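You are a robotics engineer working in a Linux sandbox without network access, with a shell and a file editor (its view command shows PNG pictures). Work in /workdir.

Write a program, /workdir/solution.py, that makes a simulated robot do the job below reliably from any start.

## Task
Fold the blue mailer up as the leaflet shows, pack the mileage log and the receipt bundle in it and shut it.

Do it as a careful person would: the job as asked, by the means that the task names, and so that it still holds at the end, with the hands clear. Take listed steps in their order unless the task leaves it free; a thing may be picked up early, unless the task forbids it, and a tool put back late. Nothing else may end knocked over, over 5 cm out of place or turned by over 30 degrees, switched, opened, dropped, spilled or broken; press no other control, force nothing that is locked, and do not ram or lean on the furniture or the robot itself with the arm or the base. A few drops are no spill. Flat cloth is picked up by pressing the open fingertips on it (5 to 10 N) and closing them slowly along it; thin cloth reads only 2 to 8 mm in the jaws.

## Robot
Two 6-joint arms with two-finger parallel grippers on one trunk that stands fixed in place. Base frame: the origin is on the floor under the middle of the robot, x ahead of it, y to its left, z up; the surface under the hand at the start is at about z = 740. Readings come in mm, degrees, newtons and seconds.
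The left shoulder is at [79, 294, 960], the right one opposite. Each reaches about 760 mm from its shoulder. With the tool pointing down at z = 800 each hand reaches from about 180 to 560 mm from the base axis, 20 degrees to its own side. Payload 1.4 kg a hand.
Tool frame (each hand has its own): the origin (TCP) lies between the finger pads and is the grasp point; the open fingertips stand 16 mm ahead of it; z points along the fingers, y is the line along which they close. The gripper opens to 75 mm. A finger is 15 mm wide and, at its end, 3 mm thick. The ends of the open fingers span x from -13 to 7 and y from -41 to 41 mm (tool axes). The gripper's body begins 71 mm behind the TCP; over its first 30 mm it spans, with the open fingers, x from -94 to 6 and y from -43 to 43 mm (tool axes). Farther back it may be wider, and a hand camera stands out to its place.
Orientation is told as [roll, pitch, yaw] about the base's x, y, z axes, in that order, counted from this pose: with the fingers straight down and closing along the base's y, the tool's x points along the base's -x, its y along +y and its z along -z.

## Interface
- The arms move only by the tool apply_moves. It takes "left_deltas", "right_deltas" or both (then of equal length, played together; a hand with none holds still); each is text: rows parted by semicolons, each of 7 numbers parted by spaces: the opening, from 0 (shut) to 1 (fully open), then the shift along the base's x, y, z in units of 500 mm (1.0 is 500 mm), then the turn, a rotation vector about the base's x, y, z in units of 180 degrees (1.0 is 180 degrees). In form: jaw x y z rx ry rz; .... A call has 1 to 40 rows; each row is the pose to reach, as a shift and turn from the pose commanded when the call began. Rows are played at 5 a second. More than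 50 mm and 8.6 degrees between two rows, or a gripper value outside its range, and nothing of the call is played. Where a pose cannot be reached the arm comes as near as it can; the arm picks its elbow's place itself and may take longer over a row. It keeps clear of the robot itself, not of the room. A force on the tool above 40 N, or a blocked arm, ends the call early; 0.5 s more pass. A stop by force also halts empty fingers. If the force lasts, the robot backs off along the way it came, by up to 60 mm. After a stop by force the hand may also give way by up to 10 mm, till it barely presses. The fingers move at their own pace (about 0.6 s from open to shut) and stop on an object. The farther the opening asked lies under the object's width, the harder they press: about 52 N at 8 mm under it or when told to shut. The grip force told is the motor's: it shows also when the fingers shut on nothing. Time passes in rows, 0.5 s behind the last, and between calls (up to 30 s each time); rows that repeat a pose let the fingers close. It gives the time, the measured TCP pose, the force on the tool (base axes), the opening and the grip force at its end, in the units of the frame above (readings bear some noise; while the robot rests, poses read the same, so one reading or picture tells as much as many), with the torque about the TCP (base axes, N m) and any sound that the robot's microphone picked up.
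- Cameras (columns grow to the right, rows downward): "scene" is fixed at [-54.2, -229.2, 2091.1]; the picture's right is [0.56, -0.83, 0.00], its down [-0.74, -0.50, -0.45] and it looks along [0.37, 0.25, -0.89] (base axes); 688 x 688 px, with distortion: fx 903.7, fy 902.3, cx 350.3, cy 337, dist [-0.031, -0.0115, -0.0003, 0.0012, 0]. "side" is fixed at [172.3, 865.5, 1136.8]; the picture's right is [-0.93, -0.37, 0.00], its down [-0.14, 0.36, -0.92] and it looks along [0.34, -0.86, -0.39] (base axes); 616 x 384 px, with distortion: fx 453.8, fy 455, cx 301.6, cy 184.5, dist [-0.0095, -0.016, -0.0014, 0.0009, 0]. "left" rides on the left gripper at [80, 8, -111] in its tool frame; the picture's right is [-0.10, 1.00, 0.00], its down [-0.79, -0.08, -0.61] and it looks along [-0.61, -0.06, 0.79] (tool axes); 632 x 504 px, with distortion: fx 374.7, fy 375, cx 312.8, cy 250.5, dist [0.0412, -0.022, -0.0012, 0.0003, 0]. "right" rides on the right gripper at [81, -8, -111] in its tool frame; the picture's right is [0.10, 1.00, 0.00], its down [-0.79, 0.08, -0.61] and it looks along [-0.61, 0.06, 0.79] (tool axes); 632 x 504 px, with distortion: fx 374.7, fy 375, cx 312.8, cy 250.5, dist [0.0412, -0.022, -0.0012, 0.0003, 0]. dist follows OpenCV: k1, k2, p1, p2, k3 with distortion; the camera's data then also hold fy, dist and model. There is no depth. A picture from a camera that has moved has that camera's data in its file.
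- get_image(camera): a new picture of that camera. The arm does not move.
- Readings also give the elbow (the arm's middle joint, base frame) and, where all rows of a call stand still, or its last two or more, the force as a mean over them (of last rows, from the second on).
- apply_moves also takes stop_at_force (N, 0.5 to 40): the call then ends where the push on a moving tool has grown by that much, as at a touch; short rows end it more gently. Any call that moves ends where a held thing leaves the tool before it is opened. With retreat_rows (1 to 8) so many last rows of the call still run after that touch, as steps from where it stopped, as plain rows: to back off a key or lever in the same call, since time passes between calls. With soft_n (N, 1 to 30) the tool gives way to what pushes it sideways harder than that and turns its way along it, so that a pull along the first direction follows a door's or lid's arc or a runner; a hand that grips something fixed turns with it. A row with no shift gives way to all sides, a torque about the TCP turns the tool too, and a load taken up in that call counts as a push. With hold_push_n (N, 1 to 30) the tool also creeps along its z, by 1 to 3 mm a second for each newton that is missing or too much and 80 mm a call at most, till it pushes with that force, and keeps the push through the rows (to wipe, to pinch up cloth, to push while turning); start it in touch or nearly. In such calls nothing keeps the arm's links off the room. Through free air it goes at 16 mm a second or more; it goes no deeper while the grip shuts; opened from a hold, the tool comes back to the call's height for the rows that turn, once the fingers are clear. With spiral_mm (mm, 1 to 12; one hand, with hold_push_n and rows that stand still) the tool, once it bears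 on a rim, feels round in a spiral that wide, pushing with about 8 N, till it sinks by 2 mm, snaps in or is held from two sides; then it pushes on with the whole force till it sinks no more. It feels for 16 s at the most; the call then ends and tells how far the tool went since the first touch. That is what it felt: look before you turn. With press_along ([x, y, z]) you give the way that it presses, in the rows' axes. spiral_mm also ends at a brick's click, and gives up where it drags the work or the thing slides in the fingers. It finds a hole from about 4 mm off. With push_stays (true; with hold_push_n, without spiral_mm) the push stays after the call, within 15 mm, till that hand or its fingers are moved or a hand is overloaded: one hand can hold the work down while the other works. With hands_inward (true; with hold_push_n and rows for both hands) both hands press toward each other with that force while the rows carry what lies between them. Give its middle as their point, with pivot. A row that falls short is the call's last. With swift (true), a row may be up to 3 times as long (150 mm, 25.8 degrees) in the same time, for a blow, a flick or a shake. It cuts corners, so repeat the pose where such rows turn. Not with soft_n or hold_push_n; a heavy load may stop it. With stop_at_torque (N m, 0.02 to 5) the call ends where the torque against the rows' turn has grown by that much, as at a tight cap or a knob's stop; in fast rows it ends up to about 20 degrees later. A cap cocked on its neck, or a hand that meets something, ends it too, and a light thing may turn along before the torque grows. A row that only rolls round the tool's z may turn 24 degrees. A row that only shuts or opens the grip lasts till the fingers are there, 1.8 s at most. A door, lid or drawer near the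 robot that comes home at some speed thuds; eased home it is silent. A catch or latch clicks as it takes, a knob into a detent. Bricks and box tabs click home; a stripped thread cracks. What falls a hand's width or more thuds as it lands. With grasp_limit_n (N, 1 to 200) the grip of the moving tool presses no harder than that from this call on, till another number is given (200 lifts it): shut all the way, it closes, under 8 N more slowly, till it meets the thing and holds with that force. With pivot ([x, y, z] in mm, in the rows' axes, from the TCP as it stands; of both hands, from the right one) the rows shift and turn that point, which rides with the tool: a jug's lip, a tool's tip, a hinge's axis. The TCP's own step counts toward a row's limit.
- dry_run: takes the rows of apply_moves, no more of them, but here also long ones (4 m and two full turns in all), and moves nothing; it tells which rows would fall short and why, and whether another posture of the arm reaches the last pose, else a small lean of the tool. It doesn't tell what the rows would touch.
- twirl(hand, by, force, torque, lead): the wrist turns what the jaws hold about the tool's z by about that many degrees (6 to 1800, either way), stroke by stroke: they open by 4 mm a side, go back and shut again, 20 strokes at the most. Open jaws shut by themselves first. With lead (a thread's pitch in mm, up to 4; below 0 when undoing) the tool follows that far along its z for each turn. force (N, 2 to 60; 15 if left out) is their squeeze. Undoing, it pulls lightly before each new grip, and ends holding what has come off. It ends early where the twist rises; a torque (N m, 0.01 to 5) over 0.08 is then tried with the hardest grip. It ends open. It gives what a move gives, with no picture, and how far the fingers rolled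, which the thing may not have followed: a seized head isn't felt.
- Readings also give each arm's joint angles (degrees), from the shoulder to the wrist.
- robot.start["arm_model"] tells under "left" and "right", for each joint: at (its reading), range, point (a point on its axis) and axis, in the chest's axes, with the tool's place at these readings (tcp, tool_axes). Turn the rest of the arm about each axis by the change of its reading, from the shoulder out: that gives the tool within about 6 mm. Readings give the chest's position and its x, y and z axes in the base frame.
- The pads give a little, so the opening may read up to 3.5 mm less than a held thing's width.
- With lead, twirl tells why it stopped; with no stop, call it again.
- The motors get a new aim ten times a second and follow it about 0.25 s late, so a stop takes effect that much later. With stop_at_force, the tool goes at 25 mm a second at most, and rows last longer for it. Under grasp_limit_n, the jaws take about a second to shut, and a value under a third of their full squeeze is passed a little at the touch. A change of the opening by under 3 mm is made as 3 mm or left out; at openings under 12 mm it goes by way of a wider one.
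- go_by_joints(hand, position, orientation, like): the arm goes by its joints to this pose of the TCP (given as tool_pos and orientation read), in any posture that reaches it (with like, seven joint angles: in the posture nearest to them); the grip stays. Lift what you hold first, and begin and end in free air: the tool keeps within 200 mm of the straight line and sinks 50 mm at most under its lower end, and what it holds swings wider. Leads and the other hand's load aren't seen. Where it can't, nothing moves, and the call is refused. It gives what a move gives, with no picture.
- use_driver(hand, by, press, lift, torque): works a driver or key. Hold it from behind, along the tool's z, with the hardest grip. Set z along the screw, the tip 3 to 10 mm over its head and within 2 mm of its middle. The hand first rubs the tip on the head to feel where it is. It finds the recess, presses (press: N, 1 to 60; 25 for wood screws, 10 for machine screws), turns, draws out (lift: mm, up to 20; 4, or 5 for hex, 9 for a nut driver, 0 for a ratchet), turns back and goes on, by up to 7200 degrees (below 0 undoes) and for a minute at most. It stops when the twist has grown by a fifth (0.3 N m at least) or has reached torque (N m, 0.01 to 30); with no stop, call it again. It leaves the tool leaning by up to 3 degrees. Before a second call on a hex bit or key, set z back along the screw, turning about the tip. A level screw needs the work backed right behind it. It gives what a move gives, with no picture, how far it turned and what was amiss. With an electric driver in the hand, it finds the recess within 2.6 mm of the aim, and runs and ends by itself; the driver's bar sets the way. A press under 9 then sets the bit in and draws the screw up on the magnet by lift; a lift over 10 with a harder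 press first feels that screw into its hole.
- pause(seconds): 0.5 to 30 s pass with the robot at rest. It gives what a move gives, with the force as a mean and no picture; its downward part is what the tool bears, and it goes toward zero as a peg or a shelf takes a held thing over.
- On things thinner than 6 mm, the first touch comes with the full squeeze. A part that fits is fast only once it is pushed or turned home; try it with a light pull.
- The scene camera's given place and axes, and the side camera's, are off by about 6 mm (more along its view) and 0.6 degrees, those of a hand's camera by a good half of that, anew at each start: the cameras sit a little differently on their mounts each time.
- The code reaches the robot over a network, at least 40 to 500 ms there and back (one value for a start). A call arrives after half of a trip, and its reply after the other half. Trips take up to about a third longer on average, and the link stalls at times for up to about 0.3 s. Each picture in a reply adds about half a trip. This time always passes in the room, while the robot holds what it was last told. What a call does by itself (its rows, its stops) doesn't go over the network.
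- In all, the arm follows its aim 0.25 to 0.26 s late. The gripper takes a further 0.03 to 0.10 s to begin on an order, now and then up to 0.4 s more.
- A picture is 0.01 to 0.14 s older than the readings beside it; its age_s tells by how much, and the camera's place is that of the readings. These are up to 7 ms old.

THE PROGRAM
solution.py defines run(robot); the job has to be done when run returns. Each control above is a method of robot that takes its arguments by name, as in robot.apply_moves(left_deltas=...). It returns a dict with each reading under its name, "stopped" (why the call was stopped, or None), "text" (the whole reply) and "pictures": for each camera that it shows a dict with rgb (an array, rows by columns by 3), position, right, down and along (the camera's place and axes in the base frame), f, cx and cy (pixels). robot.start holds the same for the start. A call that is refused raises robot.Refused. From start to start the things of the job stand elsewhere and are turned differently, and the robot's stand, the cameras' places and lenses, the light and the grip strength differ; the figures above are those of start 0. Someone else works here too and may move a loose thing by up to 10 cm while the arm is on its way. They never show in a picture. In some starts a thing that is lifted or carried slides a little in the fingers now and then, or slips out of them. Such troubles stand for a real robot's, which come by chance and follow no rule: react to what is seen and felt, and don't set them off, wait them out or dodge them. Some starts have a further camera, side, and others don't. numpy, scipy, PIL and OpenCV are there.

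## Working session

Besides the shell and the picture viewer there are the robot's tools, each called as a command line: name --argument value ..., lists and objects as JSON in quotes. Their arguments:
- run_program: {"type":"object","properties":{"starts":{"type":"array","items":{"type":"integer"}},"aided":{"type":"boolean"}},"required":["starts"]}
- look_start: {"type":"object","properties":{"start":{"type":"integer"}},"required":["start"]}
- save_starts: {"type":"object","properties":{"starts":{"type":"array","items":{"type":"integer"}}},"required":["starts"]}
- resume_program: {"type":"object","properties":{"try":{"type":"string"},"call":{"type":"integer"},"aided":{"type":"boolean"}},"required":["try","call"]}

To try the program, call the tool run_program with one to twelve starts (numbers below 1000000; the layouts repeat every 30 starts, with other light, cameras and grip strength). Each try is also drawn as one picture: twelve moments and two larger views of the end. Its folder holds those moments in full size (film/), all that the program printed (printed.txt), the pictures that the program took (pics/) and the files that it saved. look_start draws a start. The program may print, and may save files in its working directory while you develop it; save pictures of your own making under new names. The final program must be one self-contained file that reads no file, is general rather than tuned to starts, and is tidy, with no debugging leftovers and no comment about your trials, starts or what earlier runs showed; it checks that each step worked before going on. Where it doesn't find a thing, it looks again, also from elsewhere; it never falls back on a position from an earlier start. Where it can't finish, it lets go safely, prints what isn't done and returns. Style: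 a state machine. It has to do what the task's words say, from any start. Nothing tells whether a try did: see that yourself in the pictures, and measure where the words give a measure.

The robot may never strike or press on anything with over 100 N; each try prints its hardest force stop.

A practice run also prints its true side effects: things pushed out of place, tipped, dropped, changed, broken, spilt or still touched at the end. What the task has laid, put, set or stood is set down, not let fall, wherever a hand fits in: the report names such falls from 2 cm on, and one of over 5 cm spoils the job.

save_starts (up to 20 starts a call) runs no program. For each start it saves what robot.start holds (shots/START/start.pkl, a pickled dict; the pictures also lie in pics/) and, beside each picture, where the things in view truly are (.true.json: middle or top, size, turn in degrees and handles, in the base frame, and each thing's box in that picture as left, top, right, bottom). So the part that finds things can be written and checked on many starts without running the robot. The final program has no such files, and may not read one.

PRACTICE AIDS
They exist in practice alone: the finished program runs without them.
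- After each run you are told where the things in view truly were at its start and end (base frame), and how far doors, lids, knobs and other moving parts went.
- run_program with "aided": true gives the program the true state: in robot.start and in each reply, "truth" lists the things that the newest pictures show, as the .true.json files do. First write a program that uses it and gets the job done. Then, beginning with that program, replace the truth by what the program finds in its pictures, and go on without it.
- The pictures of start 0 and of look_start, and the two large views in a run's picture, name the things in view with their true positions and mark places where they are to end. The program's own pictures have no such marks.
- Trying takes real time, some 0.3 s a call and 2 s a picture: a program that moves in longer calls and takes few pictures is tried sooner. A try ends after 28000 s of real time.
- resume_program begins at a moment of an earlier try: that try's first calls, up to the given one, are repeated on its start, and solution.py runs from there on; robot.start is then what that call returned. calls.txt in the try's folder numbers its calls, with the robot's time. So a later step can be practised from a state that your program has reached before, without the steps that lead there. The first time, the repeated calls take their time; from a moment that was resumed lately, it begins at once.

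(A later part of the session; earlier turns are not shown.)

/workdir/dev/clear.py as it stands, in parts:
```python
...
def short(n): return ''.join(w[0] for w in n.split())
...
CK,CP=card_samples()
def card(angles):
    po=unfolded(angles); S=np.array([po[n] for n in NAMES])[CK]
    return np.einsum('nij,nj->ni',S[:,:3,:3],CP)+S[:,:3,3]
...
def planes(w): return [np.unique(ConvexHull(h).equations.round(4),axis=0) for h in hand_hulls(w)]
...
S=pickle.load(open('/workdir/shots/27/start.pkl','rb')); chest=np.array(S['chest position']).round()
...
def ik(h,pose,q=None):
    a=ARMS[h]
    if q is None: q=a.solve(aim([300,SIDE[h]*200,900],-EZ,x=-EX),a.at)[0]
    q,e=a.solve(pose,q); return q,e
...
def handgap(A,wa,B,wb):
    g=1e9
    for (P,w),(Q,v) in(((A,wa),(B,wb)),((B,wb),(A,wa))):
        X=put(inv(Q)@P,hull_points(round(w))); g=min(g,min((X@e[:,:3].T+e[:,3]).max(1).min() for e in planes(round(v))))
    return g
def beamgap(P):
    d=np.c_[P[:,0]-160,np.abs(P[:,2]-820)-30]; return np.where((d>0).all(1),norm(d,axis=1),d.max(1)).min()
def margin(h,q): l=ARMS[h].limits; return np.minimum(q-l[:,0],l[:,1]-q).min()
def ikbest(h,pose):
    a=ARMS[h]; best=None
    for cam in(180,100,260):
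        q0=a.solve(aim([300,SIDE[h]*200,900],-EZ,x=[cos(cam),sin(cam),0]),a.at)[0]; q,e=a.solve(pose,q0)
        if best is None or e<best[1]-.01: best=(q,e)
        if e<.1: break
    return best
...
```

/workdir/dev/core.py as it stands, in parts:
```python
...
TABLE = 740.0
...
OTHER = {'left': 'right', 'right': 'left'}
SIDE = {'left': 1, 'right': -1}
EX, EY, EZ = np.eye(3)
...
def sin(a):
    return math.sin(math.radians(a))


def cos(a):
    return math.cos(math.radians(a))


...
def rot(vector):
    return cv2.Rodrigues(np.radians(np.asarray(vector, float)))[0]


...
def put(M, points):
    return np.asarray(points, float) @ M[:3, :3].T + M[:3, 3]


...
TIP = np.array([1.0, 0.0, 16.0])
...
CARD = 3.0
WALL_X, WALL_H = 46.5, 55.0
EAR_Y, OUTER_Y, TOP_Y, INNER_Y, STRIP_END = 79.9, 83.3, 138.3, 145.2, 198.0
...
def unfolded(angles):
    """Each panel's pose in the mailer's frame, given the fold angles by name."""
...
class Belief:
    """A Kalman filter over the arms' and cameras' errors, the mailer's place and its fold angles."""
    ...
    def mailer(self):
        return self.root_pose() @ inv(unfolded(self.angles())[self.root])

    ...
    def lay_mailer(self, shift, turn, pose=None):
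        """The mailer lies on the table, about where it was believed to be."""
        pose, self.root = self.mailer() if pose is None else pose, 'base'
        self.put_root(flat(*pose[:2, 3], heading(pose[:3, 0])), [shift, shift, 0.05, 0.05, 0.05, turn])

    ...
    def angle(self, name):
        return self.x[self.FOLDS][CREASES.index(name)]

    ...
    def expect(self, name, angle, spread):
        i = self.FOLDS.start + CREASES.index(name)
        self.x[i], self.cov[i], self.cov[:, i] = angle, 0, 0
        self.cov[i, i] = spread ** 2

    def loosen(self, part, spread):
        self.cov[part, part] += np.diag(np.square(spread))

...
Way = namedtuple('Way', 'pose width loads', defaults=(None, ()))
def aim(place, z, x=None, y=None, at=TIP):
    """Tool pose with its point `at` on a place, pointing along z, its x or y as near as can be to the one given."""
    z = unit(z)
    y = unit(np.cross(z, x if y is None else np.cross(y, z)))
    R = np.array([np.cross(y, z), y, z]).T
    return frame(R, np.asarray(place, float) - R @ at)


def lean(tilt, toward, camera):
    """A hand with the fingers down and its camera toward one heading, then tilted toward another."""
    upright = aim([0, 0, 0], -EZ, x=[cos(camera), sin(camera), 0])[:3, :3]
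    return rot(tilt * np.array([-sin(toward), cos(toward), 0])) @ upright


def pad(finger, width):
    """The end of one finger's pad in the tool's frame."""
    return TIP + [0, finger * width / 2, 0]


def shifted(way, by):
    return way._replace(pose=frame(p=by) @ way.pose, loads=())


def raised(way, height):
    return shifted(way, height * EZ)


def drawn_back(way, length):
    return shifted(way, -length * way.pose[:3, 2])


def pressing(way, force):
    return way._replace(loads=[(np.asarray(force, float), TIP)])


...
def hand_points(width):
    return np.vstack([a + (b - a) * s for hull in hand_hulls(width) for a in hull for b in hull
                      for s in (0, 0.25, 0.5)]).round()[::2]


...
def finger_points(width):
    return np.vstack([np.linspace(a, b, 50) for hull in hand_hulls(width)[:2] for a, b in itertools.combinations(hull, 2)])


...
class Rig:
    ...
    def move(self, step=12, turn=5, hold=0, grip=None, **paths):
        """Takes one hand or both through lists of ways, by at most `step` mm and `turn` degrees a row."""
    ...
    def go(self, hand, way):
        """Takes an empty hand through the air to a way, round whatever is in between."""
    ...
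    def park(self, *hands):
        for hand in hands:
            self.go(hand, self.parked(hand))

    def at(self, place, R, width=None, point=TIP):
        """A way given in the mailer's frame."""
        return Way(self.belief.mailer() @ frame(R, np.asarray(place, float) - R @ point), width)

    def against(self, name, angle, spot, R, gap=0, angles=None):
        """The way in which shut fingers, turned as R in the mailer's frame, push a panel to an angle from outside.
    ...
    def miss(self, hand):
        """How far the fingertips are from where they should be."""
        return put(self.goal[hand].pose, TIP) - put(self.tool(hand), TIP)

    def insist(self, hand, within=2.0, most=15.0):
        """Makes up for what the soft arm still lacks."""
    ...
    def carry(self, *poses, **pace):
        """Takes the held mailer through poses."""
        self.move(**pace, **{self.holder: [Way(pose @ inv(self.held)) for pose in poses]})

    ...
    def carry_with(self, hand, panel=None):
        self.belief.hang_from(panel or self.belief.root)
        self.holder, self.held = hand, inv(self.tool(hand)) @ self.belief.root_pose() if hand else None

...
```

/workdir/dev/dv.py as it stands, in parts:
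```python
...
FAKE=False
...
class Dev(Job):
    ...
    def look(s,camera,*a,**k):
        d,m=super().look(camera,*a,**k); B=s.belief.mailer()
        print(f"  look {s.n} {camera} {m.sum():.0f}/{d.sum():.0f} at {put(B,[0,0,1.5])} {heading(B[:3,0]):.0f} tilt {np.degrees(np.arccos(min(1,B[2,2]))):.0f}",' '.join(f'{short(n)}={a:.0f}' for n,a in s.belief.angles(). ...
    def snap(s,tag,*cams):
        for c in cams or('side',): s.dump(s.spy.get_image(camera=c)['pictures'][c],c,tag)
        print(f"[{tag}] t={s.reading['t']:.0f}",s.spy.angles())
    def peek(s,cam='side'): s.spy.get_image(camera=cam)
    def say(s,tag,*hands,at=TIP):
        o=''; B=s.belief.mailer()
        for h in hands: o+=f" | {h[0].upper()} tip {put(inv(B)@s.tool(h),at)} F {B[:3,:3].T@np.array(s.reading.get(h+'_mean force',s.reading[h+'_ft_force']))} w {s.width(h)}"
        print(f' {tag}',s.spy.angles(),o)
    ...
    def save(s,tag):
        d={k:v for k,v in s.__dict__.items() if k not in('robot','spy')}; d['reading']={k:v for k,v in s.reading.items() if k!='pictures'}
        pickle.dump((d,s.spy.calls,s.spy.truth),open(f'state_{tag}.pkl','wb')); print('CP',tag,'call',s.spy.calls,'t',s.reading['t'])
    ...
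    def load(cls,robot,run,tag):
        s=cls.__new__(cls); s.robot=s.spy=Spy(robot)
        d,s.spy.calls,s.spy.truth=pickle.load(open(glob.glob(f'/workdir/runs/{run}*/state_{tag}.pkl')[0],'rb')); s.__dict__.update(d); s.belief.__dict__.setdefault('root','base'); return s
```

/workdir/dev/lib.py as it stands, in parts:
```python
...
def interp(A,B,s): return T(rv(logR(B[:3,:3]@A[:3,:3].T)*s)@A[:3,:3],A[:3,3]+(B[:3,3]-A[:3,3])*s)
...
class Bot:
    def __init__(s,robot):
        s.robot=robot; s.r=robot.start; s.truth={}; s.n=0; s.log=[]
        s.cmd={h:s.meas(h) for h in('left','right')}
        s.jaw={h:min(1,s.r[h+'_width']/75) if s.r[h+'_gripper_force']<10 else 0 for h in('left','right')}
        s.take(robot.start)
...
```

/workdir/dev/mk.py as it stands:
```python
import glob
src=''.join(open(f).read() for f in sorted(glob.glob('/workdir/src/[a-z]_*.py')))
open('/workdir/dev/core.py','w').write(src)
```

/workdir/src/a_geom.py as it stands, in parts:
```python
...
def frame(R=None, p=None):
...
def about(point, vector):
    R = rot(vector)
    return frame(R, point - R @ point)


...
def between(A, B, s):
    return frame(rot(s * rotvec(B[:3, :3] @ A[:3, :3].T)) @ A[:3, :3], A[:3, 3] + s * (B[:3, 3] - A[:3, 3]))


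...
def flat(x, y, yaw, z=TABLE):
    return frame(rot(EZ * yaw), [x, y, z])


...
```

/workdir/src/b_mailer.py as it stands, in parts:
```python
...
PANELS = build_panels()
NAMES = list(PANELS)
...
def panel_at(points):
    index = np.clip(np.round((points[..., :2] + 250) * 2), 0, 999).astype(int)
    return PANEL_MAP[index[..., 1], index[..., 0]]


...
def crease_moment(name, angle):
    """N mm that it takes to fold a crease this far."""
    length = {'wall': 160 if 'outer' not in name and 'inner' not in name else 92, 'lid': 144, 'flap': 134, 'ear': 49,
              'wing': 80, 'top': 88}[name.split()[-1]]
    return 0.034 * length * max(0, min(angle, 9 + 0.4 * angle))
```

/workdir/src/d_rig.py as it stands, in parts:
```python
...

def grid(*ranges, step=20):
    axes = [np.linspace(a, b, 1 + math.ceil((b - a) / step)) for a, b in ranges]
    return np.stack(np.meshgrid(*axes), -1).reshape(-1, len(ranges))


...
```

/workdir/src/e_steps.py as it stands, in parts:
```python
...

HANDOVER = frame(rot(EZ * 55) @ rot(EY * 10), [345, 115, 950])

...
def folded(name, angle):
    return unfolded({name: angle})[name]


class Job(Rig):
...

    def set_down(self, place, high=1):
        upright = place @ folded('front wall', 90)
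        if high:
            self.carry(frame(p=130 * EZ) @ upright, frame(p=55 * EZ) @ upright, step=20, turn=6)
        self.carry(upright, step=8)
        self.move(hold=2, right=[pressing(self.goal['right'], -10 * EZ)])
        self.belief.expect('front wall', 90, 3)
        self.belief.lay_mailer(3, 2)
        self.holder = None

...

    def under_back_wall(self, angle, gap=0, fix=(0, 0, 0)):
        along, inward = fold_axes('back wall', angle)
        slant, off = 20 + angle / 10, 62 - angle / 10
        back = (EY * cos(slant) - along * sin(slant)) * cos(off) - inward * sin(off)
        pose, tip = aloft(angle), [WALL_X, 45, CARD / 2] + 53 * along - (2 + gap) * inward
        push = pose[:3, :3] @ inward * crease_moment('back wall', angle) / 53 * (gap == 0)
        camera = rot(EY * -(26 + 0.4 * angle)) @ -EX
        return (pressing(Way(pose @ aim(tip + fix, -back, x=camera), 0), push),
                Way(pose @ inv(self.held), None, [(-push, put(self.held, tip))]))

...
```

```bash
cd /workdir; ./lg; python3 dev/sheet.py -n 3 -w 500
```

```text
/workdir/runs/052_start27
 over box [354.0, 154.0, 741.0] -1 tilt 0 fw=89 bw=64 lfe=89 lbe=89 low=90 lwt=74 liw=105 rbe=-6  | L tip [-6.4 76.8 72. ] F [-0.9  0.1 -0.3] w 0.0
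   miss [ 0.4  1.2 -0. ] 42.1
 on box [354.0, 154.0, 741.0] -1 tilt 0 fw=89 bw=64 lfe=89 lbe=89 low=90 lwt=78 liw=102 rbe=-6  | L tip [-5.5 76.9 61.5] F [-1.7 -0.5  2. ] w 0.0
   miss [-0.5  1.1 -3.5] 41.8
   >> 302.7 ['heard: click']
 8 box [354.0, 154.0, 741.0] -1 tilt 0 fw=90 bw=64 lfe=89 lbe=89 low=90 lwt=82 liw=97 rbe=-6  | L tip [-6.2 76.9 59.9] F [ 0.6 -0.4  8.7] w 0.0
   miss [ 0.2  1.1 -1.9] 41.4
 16 box [354.0, 154.0, 741.0] -1 tilt 0 fw=90 bw=64 lfe=89 lbe=89 low=90 lwt=92 liw=87 rbe=-6  | L tip [-7.6 76.6 57.4] F [ 0.9  0.  15.4] w 0.0
   miss [1.6 1.4 0.6] 41.7
 24 box [354.0, 154.0, 741.0] -1 tilt 0 fw=90 bw=64 lfe=89 lbe=89 low=90 lwt=92 liw=87 rbe=-6  | L tip [-11.5  76.6  55.6] F [ 0.9  0.2 21.4] w 0.0
   miss [5.5 1.4 2.4] 42.3
[off] t=309 box [354.0, 154.0, 741.0] -1 tilt 0 fw=90 bw=64 lfe=89 lbe=89 low=90 lwt=92 liw=87 rbe=-6
CP rolled call 176 t 309.2
[free] t=311 box [354.0, 154.0, 741.0] -1 tilt 0 fw=90 bw=64 lfe=89 lbe=89 low=90 lwt=92 liw=87 rbe=-6
[free] t=313 box [354.0, 154.0, 741.0] -1 tilt 0 fw=90 lfe=89 lbe=89 low=90 lwt=92 liw=87 rbe=-6
CP free call 182 t 313.3
/workdir/runs/052_start27
```

View /workdir/pics/v.png

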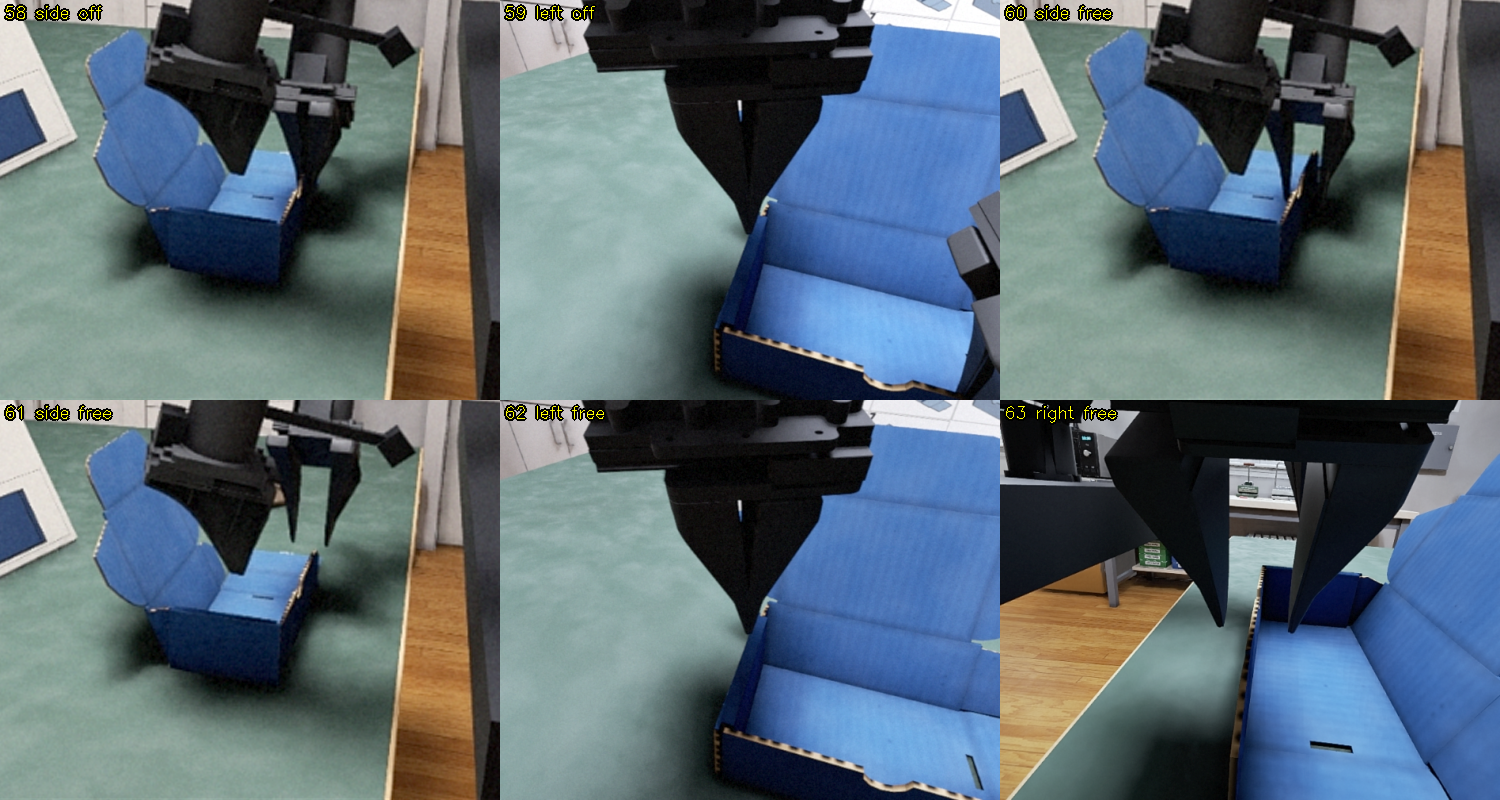

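```bash
cd /workdir/dev; python3 - <<'E'
s=open('../src/e_steps.py').read()
a=s.index("    def set_down("); b=s.index("    def under_back_wall")
new='''    def held_at(self, place, front=90):
        """The way of the hand that carries the mailer, with the base at a place."""
        return Way(place @ unfolded({'front wall': front})[self.belief.root] @ inv(self.held))

    def press_down(self):
        """The hand that has put the mailer on the table keeps it there."""
        self.move(hold=1, **{self.holder: [pressing(self.goal[self.holder], -8 * EZ)]})
        self.belief.expect('front wall', 90, 2)
        self.belief.lay_mailer(4, 2)
        self.holder = None

    def ear_way(self, hand, wall, angle, gap=0):
        s = SIDE[hand]
        if wall == 'front':
            R = lean(50 if hand == 'left' else 38, s * 92, s * 122)
        elif hand == 'left':
            R = lean(52, 95 + 0.23 * angle, 185 + 0.23 * angle)
        else:
            R = lean(np.interp(angle, [60, 150], [52, 40]), -95 - 0.15 * angle, -40 - 0.15 * angle)
        spot = [(WALL_X + 24) * (-1 if wall == 'front' else 1), s * (EAR_Y + 31)]
        return self.against(f'{hand} {wall} ear', angle, spot, R, gap)

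    def fold_ear(self, hand, wall, most):
        name = f'{hand} {wall} ear'
        self.go(hand, drawn_back(self.ear_way(hand, wall, self.belief.angle(name), 10), 45))
        self.look(hand)
        start = self.belief.angle(name)
        self.move(step=8, **{hand: [self.ear_way(hand, wall, start, 10)]
                             + [self.ear_way(hand, wall, a) for a in np.linspace(start, most, 11)]})
        self.insist(hand)
        self.move(**{hand: [drawn_back(self.goal[hand], 75)]})
        self.belief.expect(name, 0.6 * (most - 12), 5)

    def strip_way(self, hand, place, outer=0, y=133, width=0):
        s = SIDE[hand]
        grip = aim([-8, s * y, CARD / 2], [sin(22), -s * cos(22), 0], x=-EX)
        return Way(place @ folded(hand + ' outer wall', outer) @ grip, width)

    def raise_strip(self, hand, up, place):
        """The other hand lifts the mailer to offer the strip, which is pinched and stood up as it is put back."""
        other = OTHER[hand]
        self.move(hold=1, **{other: [self.goal[other]._replace(loads=())]})
        self.carry_with(other, 'front wall' if hand == 'left' else 'base')
        start = self.belief.mailer()
        self.move(hold=1, **{other: [self.held_at(frame(p=15 * EZ) @ start, 85), self.held_at(frame(p=70 * EZ) @ start, 65),
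                                     self.held_at(up, 50)]})
        if hand == 'left':
            self.belief.expect('front wall', 50, 8)
        self.belief.loosen(Belief.PLACE, [4, 4, 4, 2, 2, 2])
        self.look('scene')
        self.go(hand, self.strip_way(hand, self.belief.mailer(), y=225, width=50))
        self.look(hand)
        here = self.belief.mailer()
        self.move(step=10, hold=1, **{hand: [self.strip_way(hand, here, y=190, width=50), self.strip_way(hand, here, width=24)]})
        self.grip(hand, 0)
        stages = [(between(here, place, 0.3), 60, 25), (frame(p=30 * EZ) @ place, 70, 55), (place, 78, 75), (place, 90, 88)]
        self.move(step=10, **{other: [self.held_at(pose, front) for pose, front, _ in stages],
                              hand: [self.strip_way(hand, pose, outer) for pose, _, outer in stages]})
        self.press_down()
        self.grip(hand, 30)
        self.move(step=15, **{hand: [drawn_back(self.goal[hand], 80)]})
        self.belief.expect(hand + ' outer wall', 40, 6)

    def right_back_wall(self):
        """Pushes the lid's left wing forward, so that the back wall stays nearly upright."""
        def way(angle, gap=0):
            return self.against('left lid wing', 0, [155, 98], lean(45, 95, 185), gap, {'back wall': angle})

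        start = self.belief.angle('back wall')
        self.go('left', drawn_back(way(start, 12), 45))
        self.move(step=10, hold=1, left=[way(start, 12)] + [way(a) for a in np.linspace(start, 100, 4)])
        self.move(step=15, left=[drawn_back(self.goal['left'], 60)])
        self.belief.expect('back wall', 80, 6)

    def roll_way(self, hand, outer, curl, width=None):
        """One fingertip curls the inner wall over while the other keeps the outer wall up."""
        s, top = SIDE[hand], min(92, max(curl / 2, curl - 12))
        poses = unfolded({hand + ' outer wall': outer, hand + ' wall top': top, hand + ' inner wall': curl - top})
        inner, wall = poses[hand + ' inner wall'], poses[hand + ' outer wall']
        upper = put(inner, [-12, s * (INNER_Y + 34), 0])
        lower = put(wall, [-12, s * (OUTER_Y + np.interp(curl, [110, 180], [42, 22])), 0])
        across = lower - upper
        slope = min(45, max(0, math.degrees(math.atan2(-across[2], s * across[1]))))
        width = norm(across) if width is None else width
        way = self.at(upper, lean(slope, s * 90, 180) @ rot(EY * np.interp(curl, [0, 120], [-16, -25])), width, pad(-s, width))
        push = np.interp(curl, [0, 25, 90, 150], [1.2, 3.5, 3.5, 2]) * (inner[:3, 2] * [0, curl < 90, 1])
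        return pressing(way, self.belief.mailer()[:3, :3] @ push)

    def astride(self, hand, height, width):
        """The fingers astride a side wall."""
        return self.at([-12, SIDE[hand] * EAR_Y, height], lean(25, 180, 180), width)

    def roll_strip(self, hand):
        s, turned = SIDE[hand], self.belief.mailer()[:3, :3]
        start = self.roll_way(hand, self.belief.angle(hand + ' outer wall'), 0, 30)
        self.go(hand, shifted(start, turned @ [0, s * 35, 25]))
        self.move(step=8, turn=4, hold=1, **{hand: [shifted(start, turned @ [0, s * 20, -10]), start,
                                                    self.roll_way(hand, 65, 10, 30), self.roll_way(hand, 88, 25, 45)]
                                             + [self.roll_way(hand, 90, curl) for curl in (50, 75, 90, 105, 120, 135, 150)]})
        self.move(step=4, hold=1, **{hand: [self.astride(hand, 22, 27)]})
        self.move(hold=6, **{hand: [self.goal[hand]._replace(width=3)]})

    def seat_tab(self, hand):
        """With the pinch eased, the fingers slide down and take the inner wall's tab into its slot."""
        self.grip(hand, 8.5)
        self.move(step=4, hold=2, **{hand: [pressing(raised(self.goal[hand], -10), -20 * EZ)]})

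    def press_wall_top(self, hand):
        s = SIDE[hand]
        self.move(hold=1, **{hand: [self.astride(hand, 20, 16)]})
        top = self.at([-10, s * 78, 58], lean(20, 180, 180 + s * 15), 0)
        self.move(**{hand: [self.astride(hand, 45, 26), self.astride(hand, 74, 26), raised(top, 16)]}, hold=2)
        self.move(step=6, hold=2, **{hand: [top, pressing(top, -16 * EZ)]})
        self.move(**{hand: [top, raised(top, 16)]})
        for name in (' outer wall', ' wall top', ' inner wall', ' front ear', ' back ear'):
            self.belief.expect(hand + name, 90, 1)

    def hold_side(self, hand):
        self.move(hold=1, **{hand: [self.astride(hand, 76, 34)]})
        self.move(hold=1, **{hand: [self.astride(hand, 25, 34)]})
        self.grip(hand, 3)
        self.carry_with(hand, 'base')

'''
s=s[:a]+new+s[b:]
open('../src/e_steps.py','w').write(s)
E
python3 mk.py; cat > exp.py <<'E'
from dv import *
def run(robot):
    g=Dev.load(robot,'049','raised'); b=g.belief; h='left'
    def st(t,h=h): g.peek(); g.say(t,h); print('   miss',g.miss(h),g.reading[h+'_gripper_force'])
    g.right_back_wall(); g.look('scene'); g.save('nudged')
    g.roll_strip(h); st('shut'); g.save('shut'); g.seat_tab(h); st('seat'); g.press_wall_top(h); g.snap('top'); g.save('top')
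    g.hold_side(h); st('hold'); g.move(right=[g.goal['right']._replace(width=24,loads=())],hold=2); g.move(right=[drawn_back(g.goal['right'],70)])
    B=flat(340,210,0); g.carry(frame(p=25*EZ)@b.mailer(),frame(p=25*EZ)@B,B); g.press_down(); g.park('right'); g.look('scene'); g.save('held')
    h='right'
    if FAKE:
        for w in('back','front'):
            for a in(0,40,80,120,140,160): g.move(right=[g.ear_way(h,w,a)]); b.expect(f'right {w} ear',a,1); g.say(f'{w} {a} low {put(g.goal[h].pose,hand_points(0))[:,2].min()-740:.0f} {put(g.goal[h].pose,[96,0,-115])}')
            b.expect(f'right {w} ear',0,1)
        g.park(h)
    for w in('back','front'): g.fold_ear(h,w,158); g.snap(w,'side','right')
    g.save('ears'); g.raise_strip(h,flat(350,190,-8,TABLE+60)@about([0,80,0],EX*-20),B); g.look('scene'); g.save('raised')
    g.roll_strip(h); st('shut',h); g.seat_tab(h); st('seat',h); g.press_wall_top(h); g.snap('top','side','right'); g.save('box')
E
python3 fake.py | grep -v miss
```

```text
shut t=288  L [-12.   79.9  22. ] q[ 16  11 148  -5  98  14]: lfe=-4f  R [-44.6 -44.5  19.2] q[ 54  44 100  14  74 -28]: fw=-3f gap 33
TRUNK left [323.5 235.8 773. ]
TRUNK left [320.2 236.6 771.2]
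TRUNK left [316.9 237.3 769.4]
TRUNK left [313.6 238.1 767.5]
TRUNK left [310.3 238.8 765.7]
TRUNK left [307.  239.6 763.9]
TRUNK left [303.6 240.3 762.1]
TRUNK left [300.3 241.1 760.3]
TRUNK left [297.  241.9 758.5]
TRUNK left [293.7 242.6 756.7]
TRUNK left [290.4 243.4 754.9]
TRUNK left [287.1 244.1 753.1]
TRUNK left [283.7 244.9 751.3]
TRUNK left [280.4 245.6 749.5]
TRUNK left [277.1 246.4 747.6]
TRUNK left [273.8 247.2 745.8]
TRUNK left [270.5 247.9 744. ]
TRUNK left [267.2 248.7 742.2]
TRUNK left [263.9 249.4 740.4]
TRUNK left [263.9 249.4 740.4]
TRUNK left [263.9 249.4 740.4]
seat t=296  L [-12.   79.9  12. ] q[ 16  17 151   1  96  14]: lfe=-2f lbe=4f low=2f  R [-44.6 -44.5  19.2] q[ 54  44 100  14  74 -28]: fw=-3f gap 37
TRUNK left [274.3 247.  745.8]
TRUNK left [284.7 244.7 751.2]
TRUNK left [295.1 242.3 756.6]
TRUNK left [305.5 239.9 762. ]
TRUNK left [316.  237.5 767.4]
TRUNK left [294.  243.1 792.2]
TRUNK left [288.9 244.4 789.5]
TRUNK left [288.9 244.4 789.5]
TRUNK left [288.9 244.4 789.5]
top t=307  L [-10.  78.  74.] q[ 13   3 138  17  96  27]:   R [-44.6 -44.5  19.2] q[ 54  44 100  14  74 -28]: fw=-3f gap 28
hold t=313  L [-12.   79.9  25. ] q[ 16  10 148  -4  98  14]: lfe=-0f low=-3f lwt=-2f liw=-3f  R [-44.6 -44.5  19.2] q[ 54  44 100  14  74 -28]: fw=-3f gap 33
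TRUNK left [318.9 289.8 778.3]
TRUNK left [309.1 290.1 773.6]
TRUNK left [299.3 290.5 768.9]
TRUNK left [299.3 290.5 768.9]
back 0 low 16 [487.1 -43.9 797.4] t=337  L [-12.   79.9  25. ] q[  3   8 153  -2  92   3]: lfe=-0f low=-3f lwt=-2f liw=-3f  R [  81.5 -110.9   19.7] q[ 40  47 107 -15  56 -84]: rbe=-1f gap 112
back 40 low 23 [433.3 -52.9 804.2] t=338  L [-12.   79.9  25. ] q[  3   8 153  -2  92   3]: lfe=-0f low=-3f lwt=-2f liw=-3f  R [  43.  -113.8   26.5] q[ 46  41 118 -25  63 -75]: rbe=-0f gap 100
back 80 low 27 [397.  -35.1 814.2] t=340  L [-12.   79.9  25. ] q[  3   8 153  -2  92   3]: lfe=-0f low=-3f lwt=-2f liw=-3f  R [ 22.  -93.4  30.2] q[ 53  40 117 -25  73 -67]: rbe=-0f gap 78
back 120 low 27 [382.8  -8.4 826.6] t=341  L [-12.   79.9  25. ] q[  3   8 153  -2  92   3]: lfe=-0f low=-3f lwt=-2f liw=-3f  R [ 22.1 -68.2  30.2] q[ 57  43 105 -14  82 -61]: rbe=0f gap 52
back 140 low 26 [382.8   3.3 831.4] t=342  L [-12.   79.9  25. ] q[  3   8 153  -2  92   3]: lfe=-0f low=-3f lwt=-2f liw=-3f  R [ 28.8 -58.1  29. ] q[ 57  46  98  -8  86 -59]: rbe=-0f gap 39
back 160 low 25 [383.3   9.9 833. ] t=344  L [-12.   79.9  25. ] q[  3   8 153  -2  92   3]: lfe=-0f low=-3f lwt=-2f liw=-3f  R [ 36.2 -52.2  27.7] q[ 57  48  93  -4  90 -57]: rbe=1f gap 35
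front 0 low 22 [222.9 -44.6 818.1] t=347  L [-12.   79.9  25. ] q[  3   8 153  -2  92   3]: lfe=-0f low=-3f lwt=-2f liw=-3f  R [ -64.5 -110.9   25.5] q[ 52  37 110   1  69   3]: rfe=-0f gap 76
front 40 low 22 [250.3 -46.3 818.1] t=349  L [-12.   79.9  25. ] q[  3   8 153  -2  92   3]: lfe=-0f low=-3f lwt=-2f liw=-3f  R [ -37.2 -112.5   25.5] q[ 49  39 105   3  67   0]: rfe=-0f gap 79
front 80 low 22 [269.8 -28.6 818.1] t=350  L [-12.   79.9  25. ] q[  3   8 153  -2  92   3]: lfe=-0f low=-3f lwt=-2f liw=-3f  R [-17.7 -94.8  25.5] q[49 44 96  7 66 -1]: rfe=0f rlw=-0b gap 64
front 120 low 22 [270.6  -2.9 818.1] t=351  L [-12.   79.9  25. ] q[  3   8 153  -2  92   3]: lfe=-0f low=-3f lwt=-2f liw=-3f  R [-16.9 -69.2  25.5] q[51 47 90 10 66  2]: l=-0b rfe=0f rlw=1b gap 47
front 140 low 22 [263.6   7.9 818.1] t=353  L [-12.   79.9  25. ] q[  3   8 153  -2  92   3]: lfe=-0f low=-3f lwt=-2f liw=-3f  R [-23.9 -58.4  25.5] q[53 48 89 11 66  3]: rfe=0f gap 46
TRUNK right [218.2 153.1 782.3]
front 160 low 22 [258.9  12.8 818.1] t=355  L [-12.   79.9  25. ] q[  3   8 153  -2  92   3]: lfe=-0f low=-3f lwt=-2f liw=-3f  R [-28.5 -53.5  25.5] q[58 49 90 17 54  7]: fw=2f rfe=0f gap 35
back t=379  L [-12.   79.9  25. ] q[  3   8 153  -2  92   3]: lfe=-0f low=-3f lwt=-2f liw=-3f  R [ 12.3 -95.   85.3] q[ 57  32 106   3  87 -56]:  gap 73
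TRUNK right [218.3 155.9 784.2]
front t=394  L [-12.   79.9  25. ] q[  3   8 153  -2  92   3]: lfe=-0f low=-3f lwt=-2f liw=-3f  R [-30.  -99.9  84.6] q[49 35 97 18 67  0]:  gap 69
TRUNK left [309.1 290.1 773.6]
TRUNK left [318.9 289.8 778.3]
TRUNK left [318.9 289.8 778.3]
TRUNK left [309.1 290.1 773.6]
TRUNK left [299.3 290.5 768.9]
TRUNK left [299.3 290.5 768.9]
shut t=436  L [-12.   79.9  25. ] q[  3   8 153  -2  92   3]: lfe=-0f low=-3f lwt=-2f liw=-4f  R [-12.  -79.9  22. ] q[ 60  57  67  45 111  60]: rfe=-2f gap 74
TRUNK right [320.1 114.7 759. ]
TRUNK right [318.6 112.8 756.1]
TRUNK right [317.  110.9 753.1]
TRUNK right [315.5 108.9 750.1]
TRUNK right [314.  107.  747.1]
TRUNK right [312.5 105.  744.1]
TRUNK right [311.  103.1 741.2]
TRUNK right [309.5 101.2 738.2]
TRUNK right [308.   99.2 735.2]
TRUNK right [306.5  97.3 732.2]
TRUNK right [305.   95.4 729.2]
TRUNK right [303.5  93.4 726.3]
TRUNK right [302.   91.5 723.3]
TRUNK right [300.5  89.6 720.3]
TRUNK right [299.   87.6 717.3]
TRUNK right [297.5  85.7 714.4]
TRUNK right [296.   83.8 711.4]
TRUNK right [294.5  81.8 708.4]
TRUNK right [293.   79.9 705.4]
TRUNK right [291.5  78.  702.4]
TRUNK right [290.   76.  699.5]
TRUNK right [288.5  74.1 696.5]
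TRUNK right [288.5  74.1 696.5]
TRUNK right [288.5  74.1 696.5]
seat t=445  L [-12.   79.9  25. ] q[  3   8 153  -2  92   3]: lfe=-0f low=-3f lwt=-2f liw=-4f  R [-12.  -79.9  12. ] q[ 60  64  72  47 108  60]: rfe=1f rbe=3f row=2f gap 93
TRUNK right [293.   79.9 705.2]
TRUNK right [297.5  85.7 713.9]
TRUNK right [302.   91.5 722.6]
TRUNK right [306.5  97.3 731.3]
TRUNK right [311.  103.1 740. ]
TRUNK right [315.5 108.9 748.8]
TRUNK right [320.1 114.7 757.5]
top t=458  L [-12.   79.9  25. ] q[  3   8 153  -2  92   3]: lfe=-0f low=-3f lwt=-2f liw=-4f  R [-10. -78.  74.] q[ 58  53  61  57 106  74]:  gap 62
cpu 0.8
```

```bash
cd /workdir/dev; cat opt.py; python3 - <<'E'
s=open('../src/b_mailer.py').read()
s=s.replace("return 0.034 * length * max(0, min(angle, 9 + 0.4 * angle))","return 1.3 * length * max(0, min(1, angle / 15))")
open('../src/b_mailer.py','w').write(s)
E
python3 mk.py; cat > design.py <<'E'
from clear import *
from scipy.optimize import minimize
FP=finger_points(0)
def against(name,angle,spot,R,angles):
    A={**angles,name:angle}; panel=unfolded(A)[name]
    pose=frame(R,put(panel,[*spot,0])-R@TIP); P=put(inv(panel)@pose,FP); P=P[(panel_at(P)==NAMES.index(name))&(P[:,2]<30)]
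    first=P[P[:,2].argmax()]
    return frame(p=-panel[:3,2]*first[2])@pose,(first-PANELS[name].hinge)@PANELS[name].out,A
def terms(hand,pose,w,A,B,other=None,skip=(),q0=None,floor=0):
    t={}
    P=put(inv(pose),card(A)); D=np.array([(P@e[:,:3].T+e[:,3]).max(1) for e in planes(round(w))])-1.5
    for k,n in enumerate(NAMES):
        d=D[:,CK==k]; t[short(n)+str(k)]=(d[2:] if n in skip else d).min()
    W=put(B@pose,hand_points(round(w))); t['table']=W[:,2].min()-TABLE-floor; t['trunk']=beamgap(W)-32
    t['tray']=np.maximum(W[:,1]+35,W[:,2]-TABLE-30).min()
    q,e=ik(hand,B@pose,q0); t['lim']=margin(hand,q)*2-4-e*5
    if other is not None: t['hand']=handgap(pose,w,*other)-24
    return t,q
def score(T,cap=14): return sum(max(0,cap-v)**2 for t in T for v in t.values())
def showT(t,lim=14): return ' '.join(f'{k}={v:.0f}' for k,v in t.items() if v<lim)
def search(f,x0,sig,n=400,seed=0):
    r=np.random.default_rng(seed); x=np.array(x0,float); b=f(x)
    for i in range(n):
        y=x+r.normal(size=len(x))*sig*(r.random(len(x))<.5)*(1-i/n*.8); v=f(y)
        if v<b: x,b=y,v
    return x,b
E
cat > t1.py <<'E'
from design import *
A={'front wall':90,'back wall':87,**{'left '+n:90 for n in('outer wall','wall top','inner wall','front ear','back ear')}}
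B=flat(345,210,0); L=(at([-28,80,25],lean(13,180,180)),7)
for wall,x0 in(('back',[52,-95,-40,35,-120,-70]),('front',[38,-92,-122,25,-70,-110])):
    name=f'right {wall} ear'; spot=[70.5*(1 if wall=='back' else -1),-111]
    def ev(x):
        T=[];q=None
        for a in(0,40,80,120,160):
            s=a/160; R=lean(*(np.array(x[:3])*(1-s)+np.array(x[3:])*s)); pose,lever,AA=against(name,a,spot,R,A)
            t,q=terms('right',pose,0,AA,B,L,(name,),q); t['lever']=lever-12; T.append(t)
        return T
    x,v=search(lambda x:score(ev(x)),x0,np.array([8,15,20]*2),250); print(wall,x.round(),v)
    for t in ev(x): print('  ',showT(t))
    A[name]=85
E
time python3 t1.py
```

```text
import numpy as np,time
def cma(f,x0,sig,n=60,lam=20,seed=0,tmax=250):
    rng=np.random.default_rng(seed); x=np.array(x0,float); sig=np.array(sig,float); C=np.eye(len(x)); s=1; best=(f(x),x.copy()); mu=lam//3; w=np.log(mu+.5)-np.log(np.arange(1,mu+1)); w/=w.sum(); t=time.time()
    for it in range(n):
        Z=rng.multivariate_normal(np.zeros(len(x)),C,lam); X=x+s*Z*sig; F=np.array([f(v) for v in X]); o=np.argsort(F)[:mu]
        if F[o[0]]<best[0]: best=(F[o[0]],X[o[0]].copy())
        x=w@X[o]; C=.85*C+.15*(Z[o].T*w)@Z[o]
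        if time.time()-t>tmax: break
    return best
back [  52.  -87.  -19.   44. -126.  -79.] 172.32261408619487
   rlw13=13
   row14=14
   rfe11=13
   b0=14 rfe11=10 rlw13=12
   b0=12 fw1=10 bw2=7 l3=12 rfe11=12 rlw13=5 hand=14
front [  32. -113.  -88.   48.  -72.  -83.] 39.13287664967563
   
   row14=14 lever=13
   row14=13
   b0=13 rbe12=10
   b0=13 fw1=10 rbe12=13 rlw13=14
real	0m10.336s
user	0m10.315s
sys	0m0.096s
```

```bash
cd /workdir/dev; python3 - <<'E'
s=open('../src/e_steps.py').read()
a=s.index("        if wall == 'front':\n            R = lean(50"); b=s.index("        spot = [(WALL_X + 24)")
s=s[:a]+"        first, last = np.array(EAR_LEANS[hand, wall])\n        R = lean(*first + (last - first) * angle / 160)\n"+s[b:]
s=s.replace("HANDOVER = ","""# How a hand leans at an ear when this is flat and when it is at 160 degrees.
EAR_LEANS = {('left', 'back'): [(52, 95, 185), (52, 132, 222)], ('left', 'front'): [(50, 92, 122), (50, 92, 122)],
             ('right', 'back'): [(52, -87, -19), (44, -126, -79)], ('right', 'front'): [(34, -110, -90), (48, -72, -85)]}
HANDOVER = """,1)
s=s.replace("aim([-8, s * y, CARD / 2], [sin(22), -s * cos(22), 0]","aim([-16, s * y, CARD / 2], [sin(20), -s * cos(20), 0]")
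s=s.replace("[-12, s * (INNER_Y + 34), 0]","[-27, s * (INNER_Y + 34), 0]").replace("[-12, s * (OUTER_Y + np","[-27, s * (OUTER_Y + np")
s=s.replace("rot(EY * np.interp(curl, [0, 120], [-16, -25]))","rot(EY * -13)")
s=s.replace("self.at([-12, SIDE[hand] * EAR_Y, height], lean(25, 180, 180), width)","self.at([-27, SIDE[hand] * EAR_Y, height], lean(13, 180, 180), width)")
s=s.replace("self.at([-10, s * 78, 58], lean(20, 180, 180 + s * 15), 0)","self.at([-20, s * 78, 58], lean(13, 180, 180 + s * 15), 0)")
s=s.replace("pressing(raised(self.goal[hand], -10), -20 * EZ)","thrusting(raised(self.goal[hand], -10), 20)").replace("pressing(top, -16 * EZ)","thrusting(top, 16)")
s=s.replace("[pressing(self.goal[self.holder], -8 * EZ)]","[pressing(self.goal[self.holder], -8 * EZ)]")
open('../src/e_steps.py','w').write(s)
s=open('../src/d_rig.py').read()
s=s.replace("def grid(","def thrusting(way, force):\n    return pressing(way, force * way.pose[:3, 2])\n\n\ndef grid(")
open('../src/d_rig.py','w').write(s)
s=open('exp.py').read()
a=s.index("    if FAKE:"); b=s.index("    for w in('back','front'): g.fold_ear")
s=s[:a]+s[b:]; s=s.replace('flat(340,210,0)','flat(350,210,0)')
open('exp.py','w').write(s)
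E
python3 mk.py; python3 fake.py | grep -v miss | uniq -w 8 -c
```

```text
      1 shut t=288  L [-27.   79.9  22. ] q[ 15  15 138  11  95  14]: fw=5f lfe=-4f  R [-44.6 -44.5  19.2] q[ 54  44 100  14  74 -28]: fw=-3f gap 33
      1 seat t=293  L [-27.   79.9  12. ] q[ 15  20 140   5  95  14]: fw=2f lfe=-2f low=3f  R [-44.6 -44.5  19.2] q[ 54  44 100  14  74 -28]: fw=-3f gap 34
      1 top t=301  L [-20.  78.  74.] q[ 12   7 133  25  94  27]:   R [-44.6 -44.5  19.2] q[ 54  44 100  14  74 -28]: fw=-3f gap 28
      1 hold t=306  L [-27.   79.9  25. ] q[ 15  15 138  12  95  14]: lfe=-0f low=-3f lwt=-2f liw=-3f  R [-44.6 -44.5  19.2] q[ 54  44 100  14  74 -28]: fw=-3f gap 32Traceback (most recent call last):
  File "/workdir/dev/fake.py", line 36, in <module>
    import exp; exp.FAKE=True; t=time.time(); exp.run(Fake()); print('cpu',round(time.time()-t,1))
                                              ~~~~~~~^^^^^^^^
  File "/workdir/dev/exp.py", line 10, in run
    for w in('back','front'): g.fold_ear(h,w,158); g.snap(w,'side','right')
                              ~~~~~~~~~~^^^^^^^^^
  File "/workdir/dev/core.py", line 992, in fold_ear
    self.go(hand, drawn_back(self.ear_way(hand, wall, self.belief.angle(name), 10), 45))
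    ~~~~~~~^^^^^^^^^^^^^^^^^^^^^^^^^^^^^^^^^^^^^^^^^^^^^^^^^^^^^^^^^^^^^^^^^^^^^^^^^^^^^
  File "/workdir/dev/core.py", line 783, in go
    raise Trouble(f'the {hand} hand finds no clear way to {way.pose[:3, 3].round()}')
core.Trouble: the right hand finds no clear way to [447.  56. 795.]
```

```bash
cd /workdir/dev; cat dbg.py; cat > t1.py <<'E'
from design import *
for cam in(-19,-30,-45,-60):
  print(cam,[ (ikbest('right',at([x,56,795],lean(52,-87,cam),np.zeros(3)))[0].round().astype(int).tolist()) for x in (447,425)])
E
python3 t1.py
```

```text
import core
from core import *
old=Rig.route_gap
def rg(self,hand,route,width,things):
    other=OTHER[hand]; beside=put(self.tool(other),hand_points(round(self.told_width[other]))); other_arm=self.arm_points(other,self.told_joints[other]); G=[]
    for q in route:
        pose,arm=self.belief.tool(hand,q),self.arm_points(hand,q)
        G.append([hand_gap(pose,width,things),hand_gap(pose,width,TRUNK)-14,hand_gap(pose,width,beside)-14,hand_gap(pose,width,other_arm)-55,put(pose,hand_points(round(width)))[:,2].min()-TABLE,cdist(arm,things).min()-45,cdist(arm,beside).min()-55,cdist(arm,other_arm).min()-100])
    G=np.array(G); r=old(self,hand,route,width,things); rg.n+=1
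    if rg.n>=4 and rg.n<14: print(hand,len(route),G.min(0).round(),G.argmin(0),round(r),route[-1].round())
    return r
rg.n=0; Rig.route_gap=rg
exec(open('fake.py').read())
-19 [[33, 44, 105, -2, 47, -114], [35, 41, 111, -6, 48, -112]]
-30 [[34, 44, 103, 0, 47, -103], [35, 41, 109, -4, 48, -101]]
-45 [[34, 44, 100, 3, 47, -88], [36, 41, 106, -2, 48, -86]]
-60 [[34, 45, 96, 5, 47, -73], [35, 42, 103, 1, 48, -71]]
```

```bash
cd /workdir/dev; sed -i "s/(52, -87, -19), (44/(52, -87, -35), (44/" ../src/e_steps.py; python3 mk.py;  python3 fake.py 2>&1| grep -v miss | uniq -w 8 -c | tail -n +5; python3 - <<'E'
import pickle; S=pickle.load(open('/workdir/shots/27/start.pkl','rb')); print(S['arm_model']['right']['range'])
E
```

```text
      1 back t=338  L [-27.   79.9  25. ] q[  3  15 141  13  92   3]: lfe=-0f low=-3f lwt=-2f liw=-4f  R [  6.  -94.8  81.5] q[ 58  33 109  -4  92 -43]:  gap 75
      1 front t=348  L [-27.   79.9  25. ] q[  3  15 141  13  92   3]: lfe=-0f low=-3f lwt=-2f liw=-4f  R [ -13.3 -106.1   75.9] q[ 43  41  91  23  48 -40]:  gap 104
      1 shut t=390  L [-27.   79.9  25. ] q[  3  15 141  13  92   3]: lfe=-0f low=-3f lwt=-2f liw=-4f  R [-27.  -79.9  22. ] q[ 57  63  54  57 100  59]: fw=5f rfe=-2f gap 74
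      1 seat t=397  L [-27.   79.9  25. ] q[  3  15 141  13  92   3]: lfe=-0f low=-3f lwt=-2f liw=-4f  R [-27.  -79.9  12. ] q[ 56  70  58  53 105  59]: fw=2f rfe=1f row=3f gap 89
      1 top t=409  L [-27.   79.9  25. ] q[  3  15 141  13  92   3]: lfe=-0f low=-3f lwt=-2f liw=-4f  R [-20. -78.  74.] q[ 56  58  51  65 100  73]:  gap 60
      1 cpu 0.6
[[-148.0, 173.0], [-88.0, 118.0], [0.0, 0.0], [2.0, 175.0], [-88.0, 88.0], [2.0, 178.0], [-118.0, 118.0]]
```

```bash
cd /workdir/dev; sed -i 's/EX\*-20),B)/EX*-20),flat(350,150,0))/' exp.py; python3 fake.py 2>&1| grep -v miss | uniq -w 8 -c | tail -n 4 | cut -c 90-
```

```text
=-2f liw=-4f  R [-27.  -79.9  22. ] q[ 53  50  78  45 100  55]: fw=5f rfe=-2f gap 74
=-2f liw=-4f  R [-27.  -79.9  12. ] q[ 52  57  81  40 104  55]: fw=2f rfe=1f row=3f gap 80
-2f liw=-4f  R [-20. -78.  74.] q[ 52  44  76  53 100  68]:  gap 60
```

resume_program --try "049_start27" --call 139 --aided true

```text
start 27: the program ran to its end; ended at 292 s after 12 calls; force stops 1, the hardest at 41 N; side effects: records box front is still touched; records box left front ear is still touched; records box left side is still touched; records box left roll is still touched; records box left inner is still touched; picture: runs/053_start27/film.png
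truly, at the start (base frame, mm): blue mailer middle [377.0, 93.0, 741.0], turned -98.0 degrees; mileage log middle [536.0, -284.0, 752.0], turned -127.0 degrees; blue mailer inside top [381.0, 93.0, 743.0], turned -98.0 degrees; receipt bundle middle [461.0, -219.0, 752.0], turned -136.0 degrees; blue mailer front wall middle [304.0, 103.0, 741.0], turned to 0.0 degrees (shut 90.0, open 0.0); blue mailer right front ear middle [292.0, 4.0, 741.0], turned to -0.0 degrees (shut 90.0, open 0.0); blue mailer right outer wall middle [362.0, -17.0, 741.0], turned to -0.0 degrees (shut 90.0, open 0.0); blue mailer left front ear middle [319.0, 202.0, 741.0], turned to -0.0 degrees (shut 90.0, open 0.0); blue mailer back wall middle [451.0, 83.0, 741.0], turned to -0.0 degrees (shut 90.0, open 0.0); blue mailer left outer wall middle [392.0, 203.0, 741.0], turned to -0.0 degrees (shut 90.0, open 0.0); blue mailer right wall top middle [358.0, -47.0, 741.0], turned to -0.0 degrees (shut 90.0, open 0.0); blue mailer right back ear middle [436.0, -15.0, 741.0], turned to 0.0 degrees (shut 90.0, open 0.0); blue mailer left wall top middle [396.0, 234.0, 741.0], turned to -0.0 degrees (shut 90.0, open 0.0); blue mailer right inner wall middle [354.0, -77.0, 741.0], turned to -0.0 degrees (shut 90.0, open 0.0); blue mailer left back ear middle [462.0, 183.0, 741.0], turned to 0.0 degrees (shut 90.0, open 0.0); blue mailer left inner wall middle [400.0, 264.0, 741.0], turned to -0.0 degrees (shut 90.0, open 0.0)
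truly, at the end (base frame, mm): blue mailer middle [354.0, 156.0, 742.0], turned -90.0 degrees; mileage log middle [536.0, -284.0, 752.0], turned -127.0 degrees; blue mailer inside top [358.0, 156.0, 744.0], turned -90.0 degrees; receipt bundle middle [461.0, -219.0, 752.0], turned -136.0 degrees; blue mailer left front ear middle [328.0, 236.0, 769.0], turned to 89.3 degrees (shut 90.0, open 0.0); blue mailer left wall top middle [355.0, 240.0, 801.0], turned to -0.8 degrees (shut 90.0, open 0.0); blue mailer left outer wall middle [355.0, 240.0, 770.0], turned to 89.1 degrees (shut 90.0, open 0.0); blue mailer right front ear middle [306.0, 56.0, 768.0], turned to 0.0 degrees (shut 90.0, open 0.0); blue mailer front wall middle [307.0, 156.0, 769.0], turned to 88.9 degrees (shut 90.0, open 0.0); blue mailer left inner wall middle [355.0, 241.0, 831.0], turned to -0.3 degrees (shut 90.0, open 0.0); blue mailer left back ear middle [391.0, 236.0, 773.0], turned to 89.1 degrees (shut 90.0, open 0.0); blue mailer right outer wall middle [353.0, 45.0, 742.0], turned to 0.4 degrees (shut 90.0, open 0.0); blue mailer right wall top middle [353.0, 14.0, 742.0], turned to -0.0 degrees (shut 90.0, open 0.0); blue mailer right back ear middle [410.0, 56.0, 765.0], turned to -6.3 degrees (shut 90.0, open 0.0); blue mailer back wall middle [409.0, 156.0, 768.0], turned to 71.3 degrees (shut 90.0, open 0.0); blue mailer left lid wing middle [433.0, 247.0, 837.0], turned to 0.5 degrees (shut 90.0, open 0.0)
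truly, parts that move: blue mailer front wall turns from 90 (shut) to 0 (open) degrees: 0 at the start, 0 to 92.2 on the way, 88.9 at the end; blue mailer right front ear turns from 90 (shut) to 0 (open) degrees: -0 at the start, -0 to -0 on the way, 0 at the end; blue mailer right outer wall turns from 90 (shut) to 0 (open) degrees: -0 at the start, -0 to 0.7 on the way, 0.4 at the end; blue mailer left front ear turns from 90 (shut) to 0 (open) degrees: -0 at the start, -0 to 89.8 on the way, 89.3 at the end; blue mailer back wall turns from 90 (shut) to 0 (open) degrees: -0 at the start, -0 to 91.1 on the way, 71.3 at the end; blue mailer left outer wall turns from 90 (shut) to 0 (open) degrees: -0 at the start, -4.1 to 90.5 on the way, 89.1 at the end; blue mailer right wall top turns from 90 (shut) to 0 (open) degrees: -0 at the start, -0 to -0 on the way, -0 at the end; blue mailer right back ear turns from 90 (shut) to 0 (open) degrees: 0 at the start, -6.3 to 0 on the way, -6.3 at the end
```

```bash
cd /workdir; ./lg; python3 dev/sheet.py -n 4 -w 400
```

```text
/workdir/runs/053_start27
  look 52 scene 73/104 at [348.6 156.1 741.5] -0 tilt 0 fw=90 bw=80 lfe=84 lbe=72 low=39 rbe=-6 | TRUE box [354.0, 154.0, 741.0] -1 tilt 0 fw=89 bw=79 lfe=77 liw=1 rbe=-6
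CP nudged call 143 t 272.7
 shut box [355.0, 154.0, 741.0] -1 tilt 0 fw=89 bw=71 lfe=90 lbe=90 low=90 lwt=-2 liw=-1 rbe=-6  | L tip [-31.9  79.7  34.9] F [-7.7  1.2 15.8] w 5.4
   miss [  4.9   0.1 -12.9] 23.0
CP shut call 149 t 288.2
   >> 291.7 ['stops so far: 1, the hardest at 41 N', 'stopped in row 7 (left hand): the force on the tool passed its limit at 41 N (the readings are from after the stop); the commanded pose is now the mea']
", line 1073, in seat_tab
    self.move(step=4, hold=2, **{hand: [thrusting(raised(self.goal[hand], -10), 20)]})
    ~~~~~~~~~^^^^^^^^^^^^^^^^^^^^^^^^^^^^^^^^^^^^^^^^^^^^^^^^^^^^^^^^^^^^^^^^^^^^^^^^^
  File "/workdir/dev/core.py", line 710, in move
    self.play({hand: rows[hand][first:first + 40] for hand in paths}, grip)
    ~~~~~~~~~^^^^^^^^^^^^^^^^^^^^^^^^^^^^^^^^^^^^^^^^^^^^^^^^^^^^^^^^^^^^^^
  File "/workdir/dev/core.py", line 734, in play
    raise Trouble(f'a move was cut short: {stopped}')
core.Trouble: a move was cut short: stopped in row 7 (left hand): the force on the tool passed its limit at 41 N (the readings are from after the stop); the commanded pose is now the measured one

/workdir/runs/053_start27
```

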